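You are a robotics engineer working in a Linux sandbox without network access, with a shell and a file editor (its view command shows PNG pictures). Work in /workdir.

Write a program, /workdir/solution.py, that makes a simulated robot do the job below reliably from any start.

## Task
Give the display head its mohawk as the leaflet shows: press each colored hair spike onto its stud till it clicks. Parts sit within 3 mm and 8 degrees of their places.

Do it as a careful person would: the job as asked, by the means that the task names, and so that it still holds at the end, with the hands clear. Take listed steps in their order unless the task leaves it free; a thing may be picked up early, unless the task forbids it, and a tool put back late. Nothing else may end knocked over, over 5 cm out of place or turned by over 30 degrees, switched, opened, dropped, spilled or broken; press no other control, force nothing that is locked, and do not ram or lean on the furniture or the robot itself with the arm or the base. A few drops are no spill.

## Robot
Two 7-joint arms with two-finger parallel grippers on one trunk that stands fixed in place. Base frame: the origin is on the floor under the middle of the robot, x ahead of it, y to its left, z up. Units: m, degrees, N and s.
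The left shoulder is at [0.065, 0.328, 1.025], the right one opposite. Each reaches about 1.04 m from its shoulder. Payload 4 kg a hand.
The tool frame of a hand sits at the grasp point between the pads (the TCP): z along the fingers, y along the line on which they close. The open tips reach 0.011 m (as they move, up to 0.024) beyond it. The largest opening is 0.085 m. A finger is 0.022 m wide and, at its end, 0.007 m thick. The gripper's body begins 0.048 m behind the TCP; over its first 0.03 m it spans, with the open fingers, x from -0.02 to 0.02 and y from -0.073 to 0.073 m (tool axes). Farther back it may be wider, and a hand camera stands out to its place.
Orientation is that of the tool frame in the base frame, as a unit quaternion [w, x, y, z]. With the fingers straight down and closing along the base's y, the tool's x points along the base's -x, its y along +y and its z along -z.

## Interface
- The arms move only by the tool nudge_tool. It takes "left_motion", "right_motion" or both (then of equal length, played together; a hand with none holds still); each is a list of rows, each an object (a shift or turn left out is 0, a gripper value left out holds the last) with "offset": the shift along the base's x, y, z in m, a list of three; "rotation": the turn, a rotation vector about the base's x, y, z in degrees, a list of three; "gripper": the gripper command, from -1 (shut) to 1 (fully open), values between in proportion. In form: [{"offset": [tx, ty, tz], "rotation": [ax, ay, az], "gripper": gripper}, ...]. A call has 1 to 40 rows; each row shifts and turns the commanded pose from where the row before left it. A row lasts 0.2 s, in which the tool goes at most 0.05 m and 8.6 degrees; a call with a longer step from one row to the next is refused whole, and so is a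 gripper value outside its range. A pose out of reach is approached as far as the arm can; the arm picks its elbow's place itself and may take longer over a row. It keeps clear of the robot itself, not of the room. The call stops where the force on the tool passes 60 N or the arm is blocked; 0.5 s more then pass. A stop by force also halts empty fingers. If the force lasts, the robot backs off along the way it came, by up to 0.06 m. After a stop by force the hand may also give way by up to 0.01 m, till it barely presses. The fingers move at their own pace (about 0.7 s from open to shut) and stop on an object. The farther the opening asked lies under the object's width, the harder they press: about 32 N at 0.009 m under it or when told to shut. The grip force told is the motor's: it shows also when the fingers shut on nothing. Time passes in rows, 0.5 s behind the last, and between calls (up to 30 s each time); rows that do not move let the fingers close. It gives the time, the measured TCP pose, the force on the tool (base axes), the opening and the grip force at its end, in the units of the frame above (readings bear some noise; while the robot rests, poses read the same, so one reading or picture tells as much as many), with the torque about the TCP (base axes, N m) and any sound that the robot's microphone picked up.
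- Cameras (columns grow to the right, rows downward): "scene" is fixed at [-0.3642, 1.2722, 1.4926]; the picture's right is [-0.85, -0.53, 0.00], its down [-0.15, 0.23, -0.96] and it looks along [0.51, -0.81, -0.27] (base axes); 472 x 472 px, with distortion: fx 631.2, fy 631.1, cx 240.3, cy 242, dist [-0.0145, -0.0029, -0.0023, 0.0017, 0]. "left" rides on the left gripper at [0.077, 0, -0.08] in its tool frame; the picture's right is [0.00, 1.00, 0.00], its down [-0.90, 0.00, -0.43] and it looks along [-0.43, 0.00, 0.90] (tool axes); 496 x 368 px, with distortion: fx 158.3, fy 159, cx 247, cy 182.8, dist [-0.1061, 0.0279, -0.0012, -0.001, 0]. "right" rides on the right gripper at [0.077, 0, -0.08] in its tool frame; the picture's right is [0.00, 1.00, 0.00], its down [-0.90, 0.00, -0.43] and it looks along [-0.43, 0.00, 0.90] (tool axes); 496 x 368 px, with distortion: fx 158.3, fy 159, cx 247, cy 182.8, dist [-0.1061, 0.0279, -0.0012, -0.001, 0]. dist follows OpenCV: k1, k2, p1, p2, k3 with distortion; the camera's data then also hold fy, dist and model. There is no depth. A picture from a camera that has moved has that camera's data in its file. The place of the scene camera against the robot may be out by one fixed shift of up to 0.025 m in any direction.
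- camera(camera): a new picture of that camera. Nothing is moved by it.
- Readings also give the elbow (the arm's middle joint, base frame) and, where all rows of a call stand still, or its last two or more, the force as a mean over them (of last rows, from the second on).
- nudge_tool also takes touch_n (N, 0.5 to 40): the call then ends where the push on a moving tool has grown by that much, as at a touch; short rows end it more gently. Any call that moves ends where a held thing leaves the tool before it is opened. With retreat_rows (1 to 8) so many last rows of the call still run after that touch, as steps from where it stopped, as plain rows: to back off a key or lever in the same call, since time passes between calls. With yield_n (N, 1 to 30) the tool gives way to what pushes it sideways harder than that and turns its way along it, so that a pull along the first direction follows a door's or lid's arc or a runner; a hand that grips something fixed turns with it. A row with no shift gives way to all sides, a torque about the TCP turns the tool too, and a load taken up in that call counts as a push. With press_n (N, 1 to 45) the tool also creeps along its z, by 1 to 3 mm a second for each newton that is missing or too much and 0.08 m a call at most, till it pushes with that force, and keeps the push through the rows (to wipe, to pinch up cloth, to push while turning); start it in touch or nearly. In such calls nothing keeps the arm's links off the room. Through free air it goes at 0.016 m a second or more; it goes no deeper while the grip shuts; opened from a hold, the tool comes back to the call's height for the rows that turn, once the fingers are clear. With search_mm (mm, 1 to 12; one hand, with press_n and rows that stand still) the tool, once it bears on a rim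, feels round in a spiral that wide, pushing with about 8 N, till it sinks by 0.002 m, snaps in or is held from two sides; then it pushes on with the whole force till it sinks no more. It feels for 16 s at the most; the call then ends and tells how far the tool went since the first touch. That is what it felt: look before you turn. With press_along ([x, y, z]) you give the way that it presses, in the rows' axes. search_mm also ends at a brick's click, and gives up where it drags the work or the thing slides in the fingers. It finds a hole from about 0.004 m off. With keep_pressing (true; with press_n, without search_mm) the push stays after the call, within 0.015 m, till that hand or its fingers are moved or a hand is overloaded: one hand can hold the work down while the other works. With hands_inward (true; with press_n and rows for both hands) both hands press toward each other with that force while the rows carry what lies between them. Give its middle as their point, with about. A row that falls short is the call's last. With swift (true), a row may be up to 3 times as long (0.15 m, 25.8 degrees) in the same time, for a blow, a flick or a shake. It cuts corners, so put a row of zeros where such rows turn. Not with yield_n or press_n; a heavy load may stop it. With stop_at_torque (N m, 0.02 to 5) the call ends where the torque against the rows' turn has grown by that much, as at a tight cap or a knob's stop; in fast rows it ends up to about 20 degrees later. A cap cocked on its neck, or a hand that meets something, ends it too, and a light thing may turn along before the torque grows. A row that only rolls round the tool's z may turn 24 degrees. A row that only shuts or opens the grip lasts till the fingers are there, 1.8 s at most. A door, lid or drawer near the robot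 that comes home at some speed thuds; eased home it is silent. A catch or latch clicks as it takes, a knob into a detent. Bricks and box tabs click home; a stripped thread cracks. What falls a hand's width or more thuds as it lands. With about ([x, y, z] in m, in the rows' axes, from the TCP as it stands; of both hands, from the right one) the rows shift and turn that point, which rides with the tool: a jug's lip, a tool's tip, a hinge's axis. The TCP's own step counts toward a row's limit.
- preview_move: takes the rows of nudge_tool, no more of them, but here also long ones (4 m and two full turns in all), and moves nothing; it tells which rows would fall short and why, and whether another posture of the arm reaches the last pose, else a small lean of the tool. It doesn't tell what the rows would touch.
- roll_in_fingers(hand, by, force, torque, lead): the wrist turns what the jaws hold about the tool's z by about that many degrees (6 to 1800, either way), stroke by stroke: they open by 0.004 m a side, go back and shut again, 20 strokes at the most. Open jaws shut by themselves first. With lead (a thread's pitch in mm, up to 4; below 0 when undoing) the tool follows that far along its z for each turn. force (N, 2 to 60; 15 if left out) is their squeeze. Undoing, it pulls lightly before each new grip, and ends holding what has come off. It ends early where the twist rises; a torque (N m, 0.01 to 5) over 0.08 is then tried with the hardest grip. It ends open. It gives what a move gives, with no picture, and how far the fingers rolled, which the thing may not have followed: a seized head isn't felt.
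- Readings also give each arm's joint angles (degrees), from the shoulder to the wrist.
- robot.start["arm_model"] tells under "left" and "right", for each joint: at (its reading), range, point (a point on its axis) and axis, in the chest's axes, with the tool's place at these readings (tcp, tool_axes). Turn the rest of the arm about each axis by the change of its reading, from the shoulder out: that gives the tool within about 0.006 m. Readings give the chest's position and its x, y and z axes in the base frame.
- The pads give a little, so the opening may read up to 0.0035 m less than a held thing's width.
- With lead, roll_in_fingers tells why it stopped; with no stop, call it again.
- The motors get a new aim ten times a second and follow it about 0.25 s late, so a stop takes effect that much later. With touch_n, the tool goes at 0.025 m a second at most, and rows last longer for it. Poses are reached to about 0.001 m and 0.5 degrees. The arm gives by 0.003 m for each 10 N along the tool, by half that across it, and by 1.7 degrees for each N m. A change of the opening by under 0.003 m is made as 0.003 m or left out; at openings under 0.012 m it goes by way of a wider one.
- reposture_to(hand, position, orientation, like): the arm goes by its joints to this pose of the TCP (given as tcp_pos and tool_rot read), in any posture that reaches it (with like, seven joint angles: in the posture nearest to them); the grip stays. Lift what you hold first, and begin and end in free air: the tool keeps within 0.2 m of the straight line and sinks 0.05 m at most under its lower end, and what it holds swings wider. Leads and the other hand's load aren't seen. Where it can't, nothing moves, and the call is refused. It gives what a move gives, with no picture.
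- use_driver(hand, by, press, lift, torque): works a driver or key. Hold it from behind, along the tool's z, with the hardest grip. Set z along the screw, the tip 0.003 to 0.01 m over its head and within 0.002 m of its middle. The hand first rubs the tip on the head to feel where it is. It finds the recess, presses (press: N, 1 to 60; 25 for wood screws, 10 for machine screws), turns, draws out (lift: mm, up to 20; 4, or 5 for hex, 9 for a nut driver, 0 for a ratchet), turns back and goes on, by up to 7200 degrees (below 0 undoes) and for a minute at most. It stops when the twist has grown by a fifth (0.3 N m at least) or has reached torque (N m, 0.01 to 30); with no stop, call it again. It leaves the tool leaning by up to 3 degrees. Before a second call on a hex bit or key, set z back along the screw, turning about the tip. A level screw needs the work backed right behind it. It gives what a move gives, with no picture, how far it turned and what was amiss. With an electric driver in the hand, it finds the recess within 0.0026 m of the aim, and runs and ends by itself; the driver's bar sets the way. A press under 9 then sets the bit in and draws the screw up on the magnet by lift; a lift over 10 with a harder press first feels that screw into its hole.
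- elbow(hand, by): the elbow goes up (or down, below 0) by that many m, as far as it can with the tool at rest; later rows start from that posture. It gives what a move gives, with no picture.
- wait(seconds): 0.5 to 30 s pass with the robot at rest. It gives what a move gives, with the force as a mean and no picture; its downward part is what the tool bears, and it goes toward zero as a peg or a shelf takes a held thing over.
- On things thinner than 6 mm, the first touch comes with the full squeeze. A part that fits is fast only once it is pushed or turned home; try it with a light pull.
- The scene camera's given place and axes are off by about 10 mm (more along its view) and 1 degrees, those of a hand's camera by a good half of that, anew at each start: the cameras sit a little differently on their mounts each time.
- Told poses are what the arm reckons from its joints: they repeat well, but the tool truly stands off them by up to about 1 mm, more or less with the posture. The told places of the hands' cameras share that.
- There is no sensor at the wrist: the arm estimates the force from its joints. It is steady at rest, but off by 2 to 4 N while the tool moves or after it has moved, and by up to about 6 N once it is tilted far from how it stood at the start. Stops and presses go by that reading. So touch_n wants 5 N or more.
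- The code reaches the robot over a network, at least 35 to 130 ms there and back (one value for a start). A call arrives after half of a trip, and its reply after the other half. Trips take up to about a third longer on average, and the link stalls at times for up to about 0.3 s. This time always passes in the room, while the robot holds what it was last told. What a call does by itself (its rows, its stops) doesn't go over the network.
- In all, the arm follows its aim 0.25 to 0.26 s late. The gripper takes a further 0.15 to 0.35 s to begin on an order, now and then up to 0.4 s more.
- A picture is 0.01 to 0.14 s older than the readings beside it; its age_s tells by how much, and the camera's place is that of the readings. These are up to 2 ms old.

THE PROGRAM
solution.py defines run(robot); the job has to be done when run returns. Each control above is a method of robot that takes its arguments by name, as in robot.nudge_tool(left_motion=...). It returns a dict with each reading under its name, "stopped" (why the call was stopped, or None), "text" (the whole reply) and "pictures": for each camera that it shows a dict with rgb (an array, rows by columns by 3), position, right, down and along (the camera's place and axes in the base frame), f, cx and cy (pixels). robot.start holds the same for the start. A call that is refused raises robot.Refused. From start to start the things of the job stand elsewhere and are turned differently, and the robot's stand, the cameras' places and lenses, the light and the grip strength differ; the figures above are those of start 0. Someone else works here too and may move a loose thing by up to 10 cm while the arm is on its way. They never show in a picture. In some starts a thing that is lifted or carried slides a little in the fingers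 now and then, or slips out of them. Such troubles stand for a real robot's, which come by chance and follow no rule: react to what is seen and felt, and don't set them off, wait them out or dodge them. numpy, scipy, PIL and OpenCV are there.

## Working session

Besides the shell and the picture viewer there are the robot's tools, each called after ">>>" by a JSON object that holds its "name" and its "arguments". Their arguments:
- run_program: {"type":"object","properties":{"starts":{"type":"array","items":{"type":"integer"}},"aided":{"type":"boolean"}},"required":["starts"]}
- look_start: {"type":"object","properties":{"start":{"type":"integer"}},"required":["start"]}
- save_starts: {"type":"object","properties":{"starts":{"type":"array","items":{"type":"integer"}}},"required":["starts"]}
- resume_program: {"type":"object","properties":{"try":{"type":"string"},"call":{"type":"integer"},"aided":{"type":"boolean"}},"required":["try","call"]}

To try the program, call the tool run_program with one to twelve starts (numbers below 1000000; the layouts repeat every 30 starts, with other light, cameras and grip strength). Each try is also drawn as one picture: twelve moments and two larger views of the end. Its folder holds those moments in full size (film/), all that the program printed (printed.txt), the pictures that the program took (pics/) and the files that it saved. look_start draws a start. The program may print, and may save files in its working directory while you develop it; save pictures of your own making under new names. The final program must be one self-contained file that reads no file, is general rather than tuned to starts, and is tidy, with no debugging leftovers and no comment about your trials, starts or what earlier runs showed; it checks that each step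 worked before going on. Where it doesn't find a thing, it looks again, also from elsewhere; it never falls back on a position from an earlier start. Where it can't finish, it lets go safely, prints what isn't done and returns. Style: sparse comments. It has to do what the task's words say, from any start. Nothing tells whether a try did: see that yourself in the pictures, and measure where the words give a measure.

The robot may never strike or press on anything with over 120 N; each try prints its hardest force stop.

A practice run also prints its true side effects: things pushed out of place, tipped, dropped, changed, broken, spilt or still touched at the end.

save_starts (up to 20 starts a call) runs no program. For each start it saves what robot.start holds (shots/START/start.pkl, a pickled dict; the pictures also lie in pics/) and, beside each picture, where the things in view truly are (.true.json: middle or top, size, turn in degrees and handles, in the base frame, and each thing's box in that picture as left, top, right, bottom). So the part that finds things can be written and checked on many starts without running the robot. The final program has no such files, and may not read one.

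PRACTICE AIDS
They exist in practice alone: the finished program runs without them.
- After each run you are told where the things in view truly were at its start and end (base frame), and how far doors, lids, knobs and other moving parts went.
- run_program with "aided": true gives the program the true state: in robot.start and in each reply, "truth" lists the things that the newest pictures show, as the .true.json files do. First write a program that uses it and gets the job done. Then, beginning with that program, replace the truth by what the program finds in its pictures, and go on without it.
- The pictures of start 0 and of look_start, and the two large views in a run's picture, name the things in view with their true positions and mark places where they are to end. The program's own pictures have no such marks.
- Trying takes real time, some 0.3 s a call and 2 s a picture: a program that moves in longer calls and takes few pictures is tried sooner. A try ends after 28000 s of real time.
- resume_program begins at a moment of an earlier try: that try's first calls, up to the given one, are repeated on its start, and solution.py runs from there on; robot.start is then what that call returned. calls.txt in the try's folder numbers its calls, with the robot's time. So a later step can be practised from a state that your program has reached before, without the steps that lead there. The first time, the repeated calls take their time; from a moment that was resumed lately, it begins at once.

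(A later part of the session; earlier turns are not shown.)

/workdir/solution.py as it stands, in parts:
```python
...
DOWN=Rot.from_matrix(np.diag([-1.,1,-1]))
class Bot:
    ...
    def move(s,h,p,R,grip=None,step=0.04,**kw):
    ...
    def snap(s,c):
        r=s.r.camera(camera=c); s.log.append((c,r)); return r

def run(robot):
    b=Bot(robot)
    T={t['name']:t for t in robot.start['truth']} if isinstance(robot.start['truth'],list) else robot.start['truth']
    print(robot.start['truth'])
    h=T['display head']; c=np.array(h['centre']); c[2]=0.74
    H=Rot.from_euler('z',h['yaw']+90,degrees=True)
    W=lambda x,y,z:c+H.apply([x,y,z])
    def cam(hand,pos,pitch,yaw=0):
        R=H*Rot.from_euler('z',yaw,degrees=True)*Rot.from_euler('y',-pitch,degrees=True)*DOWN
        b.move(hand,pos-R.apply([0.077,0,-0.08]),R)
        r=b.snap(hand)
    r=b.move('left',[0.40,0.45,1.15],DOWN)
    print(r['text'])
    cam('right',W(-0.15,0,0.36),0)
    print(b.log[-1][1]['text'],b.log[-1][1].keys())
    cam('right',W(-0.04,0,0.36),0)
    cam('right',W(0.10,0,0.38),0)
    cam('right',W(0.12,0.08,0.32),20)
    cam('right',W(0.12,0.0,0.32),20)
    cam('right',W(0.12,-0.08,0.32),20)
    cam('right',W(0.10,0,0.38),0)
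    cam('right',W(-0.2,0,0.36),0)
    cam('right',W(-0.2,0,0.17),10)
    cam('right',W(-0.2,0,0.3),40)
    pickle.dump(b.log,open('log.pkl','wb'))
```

>>> {"name": "run_program", "arguments": {"starts": [12], "aided": true}}

```text
start 12: the program ran to its end; ended at 17 s after 21 calls; force stops 0; side effects: none; picture: runs/004_start12/film.png
truly, at the start (base frame, m): display head middle [0.653, -0.022, 0.849], turned -89.0 degrees; purple hair spike middle [0.668, -0.193, 0.775], turned -79.0 degrees; green hair spike middle [0.655, 0.236, 0.781], turned -99.0 degrees; red hair spike middle [0.525, -0.225, 0.786], turned -62.0 degrees; yellow hair spike middle [0.66, 0.14, 0.788], turned -90.0 degrees; blue hair spike middle [0.531, 0.032, 0.786], turned -75.0 degrees; pink hair spike middle [0.594, -0.168, 0.781], turned -72.0 degrees; orange hair spike middle [0.747, 0.208, 0.775], turned -100.0 degrees; filter cap middle [0.648, 0.453, 0.901], turned -89.0 degrees
truly, at the end (base frame, m): display head middle [0.653, -0.022, 0.849], turned -89.0 degrees; purple hair spike middle [0.668, -0.193, 0.775], turned -79.0 degrees; green hair spike middle [0.655, 0.236, 0.781], turned -99.0 degrees; red hair spike middle [0.525, -0.225, 0.786], turned -62.0 degrees; yellow hair spike middle [0.66, 0.14, 0.788], turned -90.0 degrees; blue hair spike middle [0.531, 0.032, 0.786], turned -75.0 degrees; pink hair spike middle [0.594, -0.168, 0.781], turned -72.0 degrees; orange hair spike middle [0.747, 0.208, 0.775], turned -100.0 degrees; filter cap middle [0.648, 0.453, 0.901], turned -89.0 degrees; mohawk leaflet middle [0.865, -0.061, 0.873], turned -83.0 degrees; cordless hairdryer middle [0.709, 0.454, 0.825], turned -89.0 degrees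; cracked fan middle [0.679, 0.294, 0.75], turned -89.0 degrees
: [0.74, 0.832]}, {'name': 'pink hair spike', 'centre': [0.594, -0.168, 0.781], 'size': [0.024, 0.024, 0.082], 'yaw': -72.0, 'tilt': 0, 'foot_top_z': [0.74, 0.822]}, {'name': 'orange hair spike', 'centre': [0.747, 0.208, 0.775], 'size': [0.024, 0.024, 0.07], 'yaw': -100.0, 'tilt': 0, 'foot_top_z': [0.74, 0.81]}, {'name': 'filter cap', 'centre': [0.648, 0.453, 0.901], 'size': [0.058, 0.058, 0.058], 'yaw': -89.0, 'tilt': 0, 'foot_top_z': [0.872, 0.93]}]
left err [-0.5  0.2  0.1] [-0.11 -0.23  0.  ] None [] [-75.3, 22.3, -83.3, 79.2, 22.2, 97.2, 175.5] 2.5
time: 2.5
left_tcp_pos: [0.3995, 0.4502, 1.1501]
left_tool_rot: [0.002, 0.0, 1.0, -0.001]
left_ft_force: [1.5, -1.5, 2.2]
left_wrist_torque: [0.07, 0.08, -0.03]
left_grip_width: 0.0852
left_gripper_force: 0.0
left_joint angles: [-75.3, 22.3, -83.3, 79.2, 22.2, 97.2, 175.5]
left_elbow: [0.0891, 0.482, 1.4161]
right_tcp_pos: [0.4413, -0.1291, 1.0848]
right_tool_rot: [0.0, 0.0, 1.0, 0.0]
right_ft_force: [-0.2, -0.6, -0.1]
right_wrist_torque: [0.07, 0.02, 0.02]
right_grip_width: 0.0852
right_gripper_force: 0.1
right_joint angles: [6.1, 19.2, -31.2, 79.0, 9.9, 84.6, 143.2]
right_elbow: [0.1949, -0.322, 1.4229]
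left joints allow a turn about the tool's z of: [30.0, -360.0]
chest position: [-0.0, -0.0001, 1.0247]
chest axes: [[1.0, 0.0, 0.0], [0.0, 1.0, 0.0001], [0.0, -0.0001, 1.0]]
right err [-0.1  0.4  0. ] [-0.23  0.11  0.03] None [] [20.8, 46.1, -27.3, 45.6, 19.4, 91.8, 141.0] 4.3
taken dict_keys(['stopped', 'text', 'taken', 'truth', 'pictures'])
right err [-34.3  -1.4  -0.2] [ 0.12 -0.23  0.15] None [] [26.9, 65.2, -23.3, 2.0, 22.9, 112.8, 153.3] 6.2
right err [-173.9   -3.5  -20.5] [ 0.23 -0.23  0.03] None [] [27.0, 65.5, -23.3, 1.2, 23.0, 113.1, 153.5] 7.0
right err [-212.4  -83.7    7.8] [ 0.22 19.43  0.13] None [] [26.7, 65.3, -23.4, 1.8, 22.8, 112.3, 153.4] 8.1
right err [-210.4   -4.1    7.9] [ 0.22 18.74  0.13] None [] [26.3, 64.4, -23.4, 3.9, 22.8, 110.6, 153.0] 9.1
right err [-202.5   72.     6.5] [1.000e-02 1.748e+01 9.000e-02] None [] [26.4, 65.3, -22.8, 2.0, 23.3, 110.4, 154.1] 10.3
right err [-156.9   -7.5  -22.5] [ 0.48 -2.63  0.15] None [] [26.5, 65.7, -22.7, 1.2, 23.3, 110.7, 154.5] 11.3
right err [-0.4 -0.1  0. ] [ 0.12 -0.23  0.03] None [] [19.6, 38.8, -28.8, 60.0, 17.8, 84.8, 136.6] 13.4
right err [-0.1  1.  -0.4] [-0.08  0.36 -0.09] None [] [22.2, 44.0, -22.8, 85.1, 29.0, 49.0, 124.5] 15.1
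right err [ 0.4 -0.3  0.2] [0.15 0.02 0.27] None [] [37.3, 21.8, -9.9, 97.1, 49.5, 41.3, 103.0] 16.9
```

```bash
cd /workdir; ls -R runs/004_start12; cat runs/004_start12/calls.txt; cat > mont.py <<'E'
import sys,cv2,numpy as np
def mont(ims,out,cols=2,scale=1.5):
    ims=[cv2.resize(i,None,fx=scale,fy=scale,interpolation=cv2.INTER_CUBIC) for i in ims]
    h=max(i.shape[0] for i in ims);w=max(i.shape[1] for i in ims)
    rows=(len(ims)+cols-1)//cols
    o=np.zeros((rows*h,cols*w,3),np.uint8)
    for k,i in enumerate(ims): o[k//cols*h:k//cols*h+i.shape[0],k%cols*w:k%cols*w+i.shape[1]]=i
    cv2.imwrite(out,o)
if __name__=='__main__':
    mont([cv2.imread(f) for f in sys.argv[4:]],sys.argv[1],int(sys.argv[2]),float(sys.argv[3]))
E
P=(runs/004_start12/pics/*right.png); python3 mont.py tmp/a.png 2 1.6 ${P[1]} ${P[2]} ${P[4]} ${P[6]} ${P[-2]} ${P[-1]}
```

```text
runs/004_start12:
calls.txt
film
film.png
log.pkl
pics
printed.txt
solution.py

runs/004_start12/film:
00_0s.png
01_0s.png
02_6s.png
03_6s.png
04_6s.png
05_11s.png
06_11s.png
07_17s.png
08_17s.png
09_17s.png
10_17s.png
11_17s.png

runs/004_start12/pics:
000_left.json
000_left.png
000_right.json
000_right.png
000_scene.json
000_scene.png
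003_right.json
003_right.png
006_right.json
006_right.png
008_right.json
008_right.png
010_right.json
010_right.png
012_right.json
012_right.png
014_right.json
014_right.png
017_right.json
017_right.png
019_right.json
019_right.png
021_right.json
021_right.png
024_right.json
024_right.png
1 2.5 s nudge_tool
2 4.3 s nudge_tool
3 4.4 s camera
4 6.2 s nudge_tool
5 6.2 s camera
6 7.0 s nudge_tool
7 7.1 s camera
8 8.1 s nudge_tool
9 8.2 s camera
10 9.1 s nudge_tool
11 9.2 s camera
12 10.3 s nudge_tool
13 10.4 s camera
14 11.3 s nudge_tool
15 11.4 s camera
16 13.4 s nudge_tool
17 13.5 s camera
18 15.1 s nudge_tool
19 15.2 s camera
20 16.9 s nudge_tool
21 17.0 s camera
```

View /workdir/tmp/a.png

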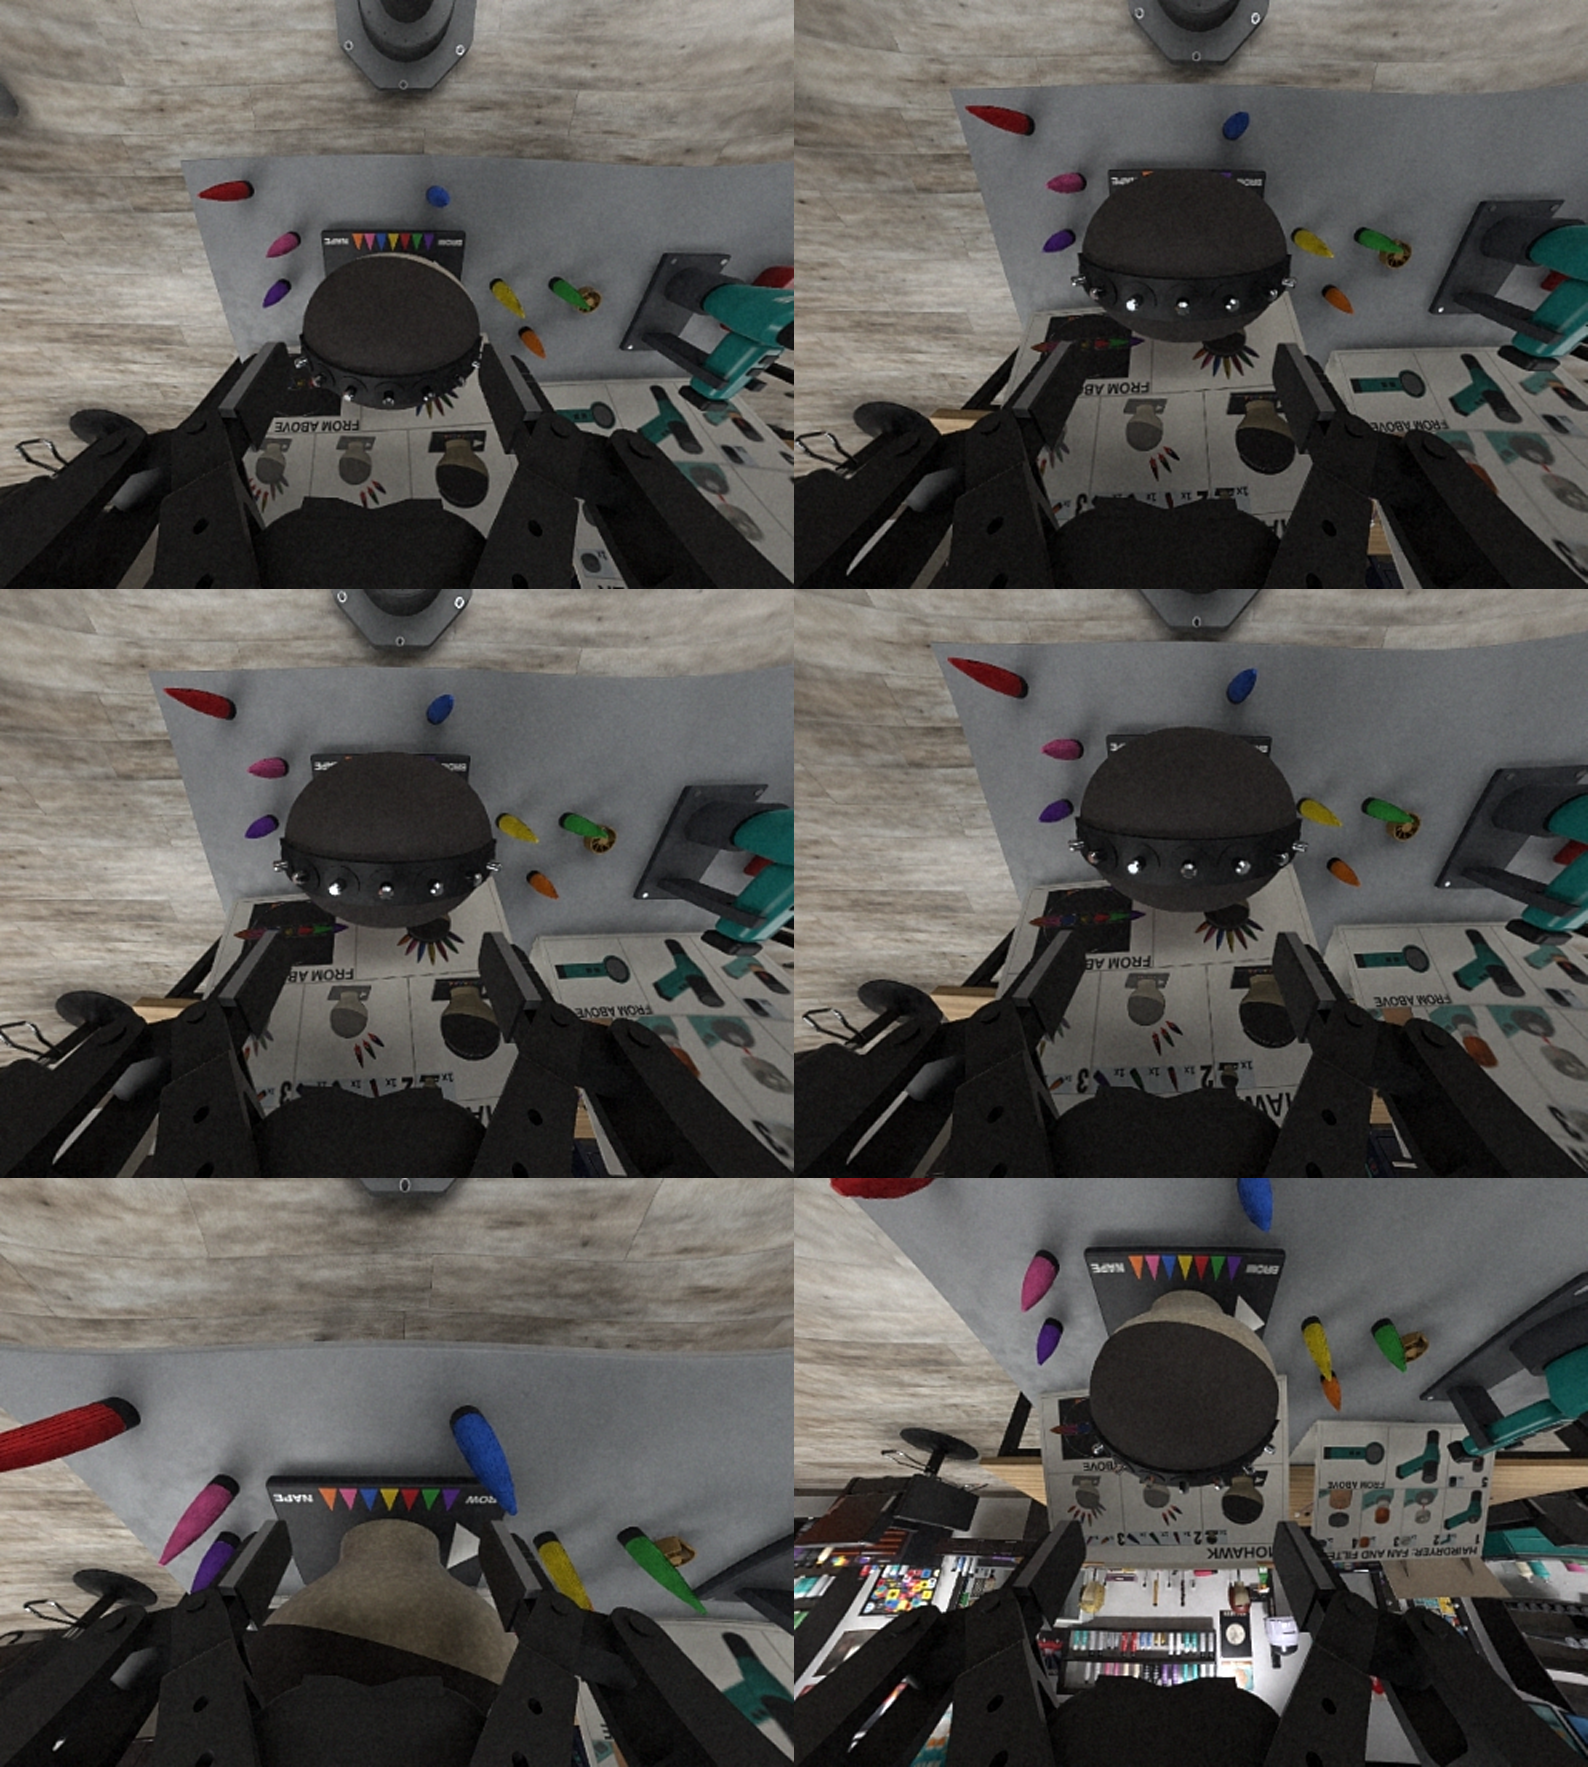

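View /workdir/runs/004_start12/film.png

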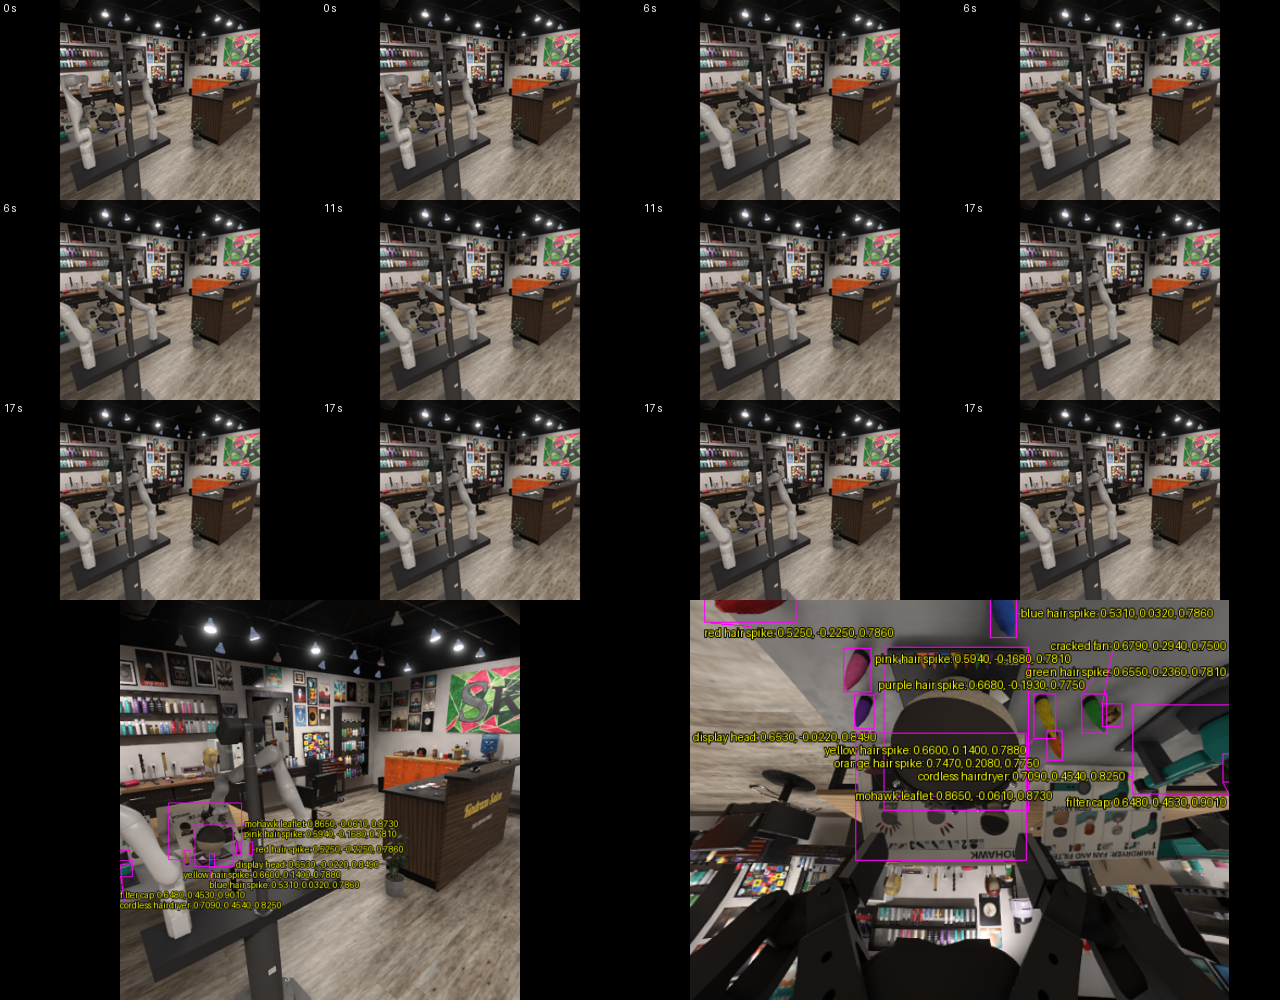

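```bash
cd /workdir; cat > kin.py <<'E'
import numpy as np
from scipy.spatial.transform import Rotation as Rot
def rod(a,t):
    K=np.array([[0,-a[2],a[1]],[a[2],0,-a[0]],[-a[1],a[0],0]])
    return np.eye(3)+np.sin(t)*K+(1-np.cos(t))*K@K
class Arm:
    def __init__(s,start,h):
        m=start['arm_model'][h]; C=np.array(start['chest axes']).T; c=np.array(start['chest position'])
        s.q0=np.radians(m['at']); s.lim=np.radians(m['range'])
        s.P=np.array(m['point'])@C.T+c; s.A=np.array(m['axis'])@C.T; s.A/=np.linalg.norm(s.A,axis=1)[:,None]
        s.t=C@np.array(m['tcp'])+c; s.R=C@np.array(m['tool_axes']).T
    def fk(s,q):
        R=np.eye(3);t=np.zeros(3);P=[];A=[]
        for i in range(7):
            P.append(R@s.P[i]+t);A.append(R@s.A[i])
            r=rod(s.A[i],q[i]-s.q0[i]); t=t+R@(s.P[i]-r@s.P[i]); R=R@r
        return R@s.t+t,R@s.R,np.array(P),np.array(A)
if __name__=='__main__':
    import pickle
    np.set_printoptions(precision=4,suppress=True)
    for n in (0,12):
      st=pickle.load(open(f'shots/{n}/start.pkl','rb'))
      for h in ('left','right'):
        a=Arm(st,h)
        p,R,P,A=a.fk(np.zeros(7)); print(h,p,R,P,A,sep='\n')
    print(a.fk(np.radians([37.3, 21.8, -9.9, 97.1, 49.5, 41.3, 103.0]))[:2])
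E
python3 kin.py; python3 - <<'E'
import pickle
L=pickle.load(open('/workdir/runs/004_start12/log.pkl','rb'))
print(L[-1][1]['truth']); print({k:v for k,v in L[-1][1]['pictures']['right'].items() if k!='rgb'}, L[-1][1]['pictures'].keys())
E
```

```text
left
[0.06   0.3283 2.0694]
[[-1.     -0.0005  0.0001]
 [ 0.0005 -1.     -0.0001]
 [ 0.0001 -0.0001  1.    ]]
[[0.0601 0.3298 0.8964]
 [0.0601 0.3351 1.0248]
 [0.0601 0.3416 1.2352]
 [0.06   0.3352 1.4456]
 [0.06   0.3287 1.654 ]
 [0.06   0.3286 1.7599]
 [0.06   0.3284 1.9274]]
[[ 0.      0.     -1.    ]
 [ 0.0004  1.      0.    ]
 [-0.     -0.      1.    ]
 [ 0.0004  1.     -0.    ]
 [-0.     -0.0001  1.    ]
 [ 0.0005  1.      0.0001]
 [ 0.0001 -0.0001  1.    ]]
right
[ 0.0599 -0.3288  2.0694]
[[-1.     -0.0003 -0.0001]
 [ 0.0003 -1.     -0.    ]
 [-0.0001 -0.      1.    ]]
[[ 0.0599 -0.3302  0.8964]
 [ 0.0599 -0.3356  1.0248]
 [ 0.0599 -0.342   1.2352]
 [ 0.0599 -0.3356  1.4455]
 [ 0.0598 -0.3292  1.654 ]
 [ 0.0598 -0.329   1.7599]
 [ 0.0599 -0.3289  1.9273]]
[[ 0.      0.      1.    ]
 [ 0.0002  1.      0.    ]
 [-0.      0.     -1.    ]
 [ 0.0003  1.     -0.    ]
 [ 0.0001 -0.     -1.    ]
 [ 0.0002  1.      0.    ]
 [ 0.0001  0.     -1.    ]]
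left
[0.0601 0.3286 2.0693]
[[-1.      0.      0.0001]
 [-0.     -1.     -0.    ]
 [ 0.0001 -0.      1.    ]]
[[0.06   0.33   0.8963]
 [0.06   0.3354 1.0247]
 [0.0601 0.3417 1.2351]
 [0.06   0.3354 1.4455]
 [0.06   0.329  1.6539]
 [0.06   0.3288 1.7598]
 [0.06   0.3286 1.9273]]
[[ 0.      0.     -1.    ]
 [-0.      1.      0.    ]
 [ 0.0001 -0.      1.    ]
 [ 0.      1.      0.    ]
 [ 0.0001  0.      1.    ]
 [ 0.      1.      0.    ]
 [ 0.0001 -0.      1.    ]]
right
[ 0.0599 -0.3286  2.0693]
[[-1.      0.0001 -0.0002]
 [-0.0001 -1.      0.    ]
 [-0.0002  0.      1.    ]]
[[ 0.06   -0.33    0.8963]
 [ 0.06   -0.3353  1.0247]
 [ 0.06   -0.3418  1.235 ]
 [ 0.06   -0.3354  1.4454]
 [ 0.0599 -0.329   1.6539]
 [ 0.0599 -0.3289  1.7598]
 [ 0.0599 -0.3286  1.9272]]
[[ 0.      0.      1.    ]
 [-0.0001  1.      0.    ]
 [ 0.      0.     -1.    ]
 [-0.      1.      0.    ]
 [ 0.0001 -0.     -1.    ]
 [ 0.      1.     -0.    ]
 [ 0.0002 -0.     -1.    ]]
(array([ 0.5636, -0.0237,  1.0285]), array([[-0.7664, -0.0218,  0.642 ],
       [-0.0138,  0.9998,  0.0174],
       [-0.6423,  0.0044, -0.7665]]))
[{'name': 'display head', 'centre': [0.653, -0.022, 0.849], 'size': [0.2, 0.15, 0.218], 'yaw': -89.0, 'tilt': 0, 'foot_top_z': [0.74, 0.958]}, {'name': 'purple hair spike', 'centre': [0.668, -0.193, 0.775], 'size': [0.024, 0.024, 0.07], 'yaw': -79.0, 'tilt': 0, 'foot_top_z': [0.74, 0.81]}, {'name': 'green hair spike', 'centre': [0.655, 0.236, 0.781], 'size': [0.024, 0.024, 0.082], 'yaw': -99.0, 'tilt': 0, 'foot_top_z': [0.74, 0.822]}, {'name': 'red hair spike', 'centre': [0.525, -0.225, 0.786], 'size': [0.024, 0.024, 0.092], 'yaw': -62.0, 'tilt': 0, 'foot_top_z': [0.74, 0.832]}, {'name': 'yellow hair spike', 'centre': [0.66, 0.14, 0.788], 'size': [0.024, 0.024, 0.096], 'yaw': -90.0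, 'tilt': 0, 'foot_top_z': [0.74, 0.836]}, {'name': 'blue hair spike', 'centre': [0.531, 0.032, 0.786], 'size': [0.024, 0.024, 0.092], 'yaw': -75.0, 'tilt': 0, 'foot_top_z': [0.74, 0.832]}, {'name': 'pink hair spike', 'centre': [0.594, -0.168, 0.781], 'size': [0.024, 0.024, 0.082], 'yaw': -72.0, 'tilt': 0, 'foot_top_z': [0.74, 0.822]}, {'name': 'orange hair spike', 'centre': [0.747, 0.208, 0.775], 'size': [0.024, 0.024, 0.07], 'yaw': -100.0, 'tilt': 0, 'foot_top_z': [0.74, 0.81]}, {'name': 'filter cap', 'centre': [0.648, 0.453, 0.901], 'size': [0.058, 0.058, 0.058], 'yaw': -89.0, 'tilt': 0, 'foot_top_z': [0.872, 0.93]}, {'name': 'mohawk leaflet', 'centre': [0.865, -0.061, 0.873], 'size': [0.42, 0.193, 0.265], 'yaw': -83.0, 'tilt': 0, 'foot_top_z': [0.74, 1.005]}, {'name': 'cordless hairdryer', 'centre': [0.709, 0.454, 0.825], 'size': [0.066, 0.189, 0.147], 'yaw': -89.0, 'tilt': 0, 'foot_top_z': [0.751, 0.899]}, {'name': 'cracked fan', 'centre': [0.679, 0.294, 0.75], 'size': [0.041, 0.041, 0.02], 'yaw': -89.0, 'tilt': 0, 'foot_top_z': [0.74, 0.76]}]
{'position': array([ 0.4526, -0.0286,  1.0401]), 'right': array([-0.0197,  0.9998,  0.0019]), 'down': array([0.4165, 0.0065, 0.9092]), 'along': array([ 0.9089,  0.0187, -0.4165]), 'f': 158.3, 'cx': 247.0, 'cy': 182.8, 'fy': 159.0, 'dist': array([-0.1061,  0.0279, -0.0012, -0.001 ,  0.    ]), 'model': 'radial', 'age_s': 0.096} dict_keys(['right'])
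```

```bash
cd /workdir; python3 - <<'E'
s=open('solution.py').read()
i=s.index("    r=b.move('left',[0.40,0.45,1.15],DOWN)")
s=s[:i]+'''    def tcp(hand,pos,pitch,roll=0,yaw=0,spin=0,grip=None):
        R=H*Rot.from_euler('z',yaw,degrees=True)*Rot.from_euler('x',roll,degrees=True)*Rot.from_euler('y',-pitch,degrees=True)*DOWN*Rot.from_euler('z',spin,degrees=True)
        b.move(hand,pos,R,grip=grip); b.snap(hand)
    b.move('left',[0.35,0.40,1.15],DOWN)
    tcp('right',W(-0.12,0,0.30),45)
    tcp('right',W(-0.07,0,0.25),65)
    tcp('right',W(0.0,0,0.27),65)
    tcp('right',W(0.02,0,0.26),45)
    tcp('right',W(0.03,0,0.25),30)
    tcp('right',W(0.03,-0.06,0.25),30,roll=20)
    tcp('right',W(0.02,-0.11,0.22),20,roll=45)
    tcp('right',W(0.02,-0.06,0.30),40,roll=0)
    tcp('right',W(0.02,0.05,0.28),55,roll=0)
    tcp('right',W(0.10,0,0.33),60)
    tcp('right',W(0.14,-0.05,0.31),55)
    tcp('right',W(0.14,-0.14,0.31),50)
    tcp('right',W(0.0,-0.14,0.33),50)
    tcp('right',W(-0.1,-0.2,0.3),30,grip=-1)
    tcp('right',W(-0.1,-0.2,0.3),30,grip=-0.4)
    tcp('right',W(-0.1,-0.2,0.3),30,grip=1)
    p=np.array(T['red hair spike']['centre'])
    tcp('right',p+[-0.0,0,0.08],45)
    tcp('right',p+[-0.0,0,0.02],45)
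    tcp('right',p+[-0.0,0,0.15],45)
    pickle.dump(b.log,open('log.pkl','wb'))
'''
s=s.replace("    print(robot.start['truth'])\n","")
open('solution.py','w').write(s)
E
```

```text
(no output)
```

>>> {"name": "run_program", "arguments": {"starts": [12], "aided": true}}

```text
start 12: the program ran to its end; ended at 35 s after 39 calls; force stops 0; side effects: none; picture: runs/005_start12/film.png
truly, at the start (base frame, m): display head middle [0.653, -0.022, 0.849], turned -89.0 degrees; purple hair spike middle [0.668, -0.193, 0.775], turned -79.0 degrees; green hair spike middle [0.655, 0.236, 0.781], turned -99.0 degrees; red hair spike middle [0.525, -0.225, 0.786], turned -62.0 degrees; yellow hair spike middle [0.66, 0.14, 0.788], turned -90.0 degrees; blue hair spike middle [0.531, 0.032, 0.786], turned -75.0 degrees; pink hair spike middle [0.594, -0.168, 0.781], turned -72.0 degrees; orange hair spike middle [0.747, 0.208, 0.775], turned -100.0 degrees; filter cap middle [0.648, 0.453, 0.901], turned -89.0 degrees
truly, at the end (base frame, m): display head middle [0.653, -0.022, 0.849], turned -89.0 degrees; purple hair spike middle [0.668, -0.193, 0.775], turned -79.0 degrees; green hair spike middle [0.655, 0.236, 0.781], turned -99.0 degrees; red hair spike middle [0.525, -0.225, 0.786], turned -62.0 degrees; yellow hair spike middle [0.66, 0.14, 0.788], turned -90.0 degrees; blue hair spike middle [0.531, 0.032, 0.786], turned -75.0 degrees; pink hair spike middle [0.594, -0.168, 0.781], turned -72.0 degrees; orange hair spike middle [0.747, 0.208, 0.775], turned -100.0 degrees; mohawk leaflet middle [0.865, -0.061, 0.873], turned -83.0 degrees; filter cap middle [0.648, 0.453, 0.901], turned -89.0 degrees
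left err [0.1 0.7 0.7] [-0.11 -0.23  0.  ] None [] [-93.1, 17.7, -102.3, 88.0, 17.3, 95.4, 172.0] 2.8
right err [-0.1 -0.  -0.5] [-0.04  0.44 -0.02] None [] [41.0, 18.3, -11.2, 103.7, 59.7, 42.8, 89.8] 4.7
right err [0.6 0.4 1. ] [ 0.12 -0.5  -0.11] None [] [48.0, 31.5, -4.5, 116.0, 111.0, 50.7, 34.5] 6.4
right err [-0.2 -0.7 -0.1] [0.03 0.01 0.24] None [] [42.3, 33.0, -2.4, 106.1, 110.3, 42.1, 43.4] 7.7
right err [-0.6  0.9 -0.4] [-0.29  0.18 -0.  ] None [] [27.1, 34.2, -17.1, 87.1, 64.6, 39.1, 97.5] 9.4
right err [ 0.7 -0.1  0.9] [-0.01 -0.16 -0.05] None [] [16.5, 42.4, -33.5, 68.8, 49.1, 56.7, 121.2] 10.6
right err [-0.5 -0.3  0.1] [ 0.01  0.06 -0.03] None [] [-8.2, 38.5, -45.1, 85.3, 38.7, 33.4, 127.3] 12.1
right err [ 0.3 -0.8 -0.1] [ 0.2  -0.09 -0.06] None [] [-35.5, 59.9, -70.8, 87.2, 26.7, 32.3, 150.6] 13.7
right err [ 0.7  0.6 -0.1] [-0.06  0.23 -0.17] None [] [11.2, 30.9, -31.0, 84.4, 54.9, 45.1, 114.6] 15.9
right err [-0.2 -0.8  0.9] [-0.12  0.23 -0.03] None [] [46.8, 34.8, 3.7, 88.2, 71.9, 34.3, 81.7] 17.2
right err [-0.8  1.1 -0.8] [ 0.24 -0.16  0.2 ] None [] [38.7, 35.2, 5.2, 82.2, 73.9, 27.9, 87.0] 18.6
right err [-0.3  0.1 -0.1] [-0.02 -0.18  0.03] None [] [26.3, 37.9, -3.0, 76.7, 62.7, 26.7, 104.9] 19.6
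right err [-0.1 -1.  -0.2] [-0.39 -0.06 -0.17] None [] [10.5, 35.2, -13.6, 78.6, 53.0, 26.9, 122.9] 21.1
right err [-0.1  0.8 -0.1] [ 0.08 -0.05 -0.08] None [] [18.2, 17.3, -8.0, 103.0, 60.8, 23.5, 106.5] 22.7
right err [ 0.1  0.2 -0.2] [0.37 0.21 0.29] None [] [-10.9, 12.4, -32.7, 104.0, 24.7, 39.2, 146.0] 24.2
right err [ 0.2 -0.3  0.3] [-0.01 -0.13 -0.06] None [] [-10.1, 12.2, -32.3, 104.0, 25.7, 39.3, 144.6] 25.6
right err [-0.3  0.1 -0.5] [-0.01 -0.13 -0.06] None [] [-10.0, 12.2, -32.3, 104.2, 25.9, 39.1, 144.4] 26.9
right err [ 0.7 -0.5  0.2] [-0.04  0.23 -0.02] None [] [6.8, 30.8, -20.1, 138.7, 141.2, 39.7, 22.3] 30.8
right err [-0.2  0.2 -0.2] [-0.14  0.23 -0.07] None [] [7.5, 44.0, -20.0, 140.1, 148.5, 53.0, 15.2] 32.6
right err [-0.2 -0.7  0. ] [-0.08 -0.18  0.08] None [] [10.5, 16.6, -14.1, 135.1, 126.6, 23.9, 37.2] 34.8
```

```bash
cd /workdir; cat > lg.py <<'E'
import pickle,cv2,numpy as np,sys
from mont import mont
def load(run):
    L=pickle.load(open(f'runs/{run}/log.pkl','rb'))
    return [r['pictures'][c] for c,r in L]
E
python3 -c "
from lg import *
P=load('005_start12')
f=lambda i:np.ascontiguousarray(P[i]['rgb'][::-1,::-1,::-1])
mont([f(i) for i in range(1,7)],'tmp/a.png',2,1.8)
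mont([f(i) for i in (9,10,11,13,16,17)],'tmp/b.png',2,1.8)
"
```

```text
(no output)
```

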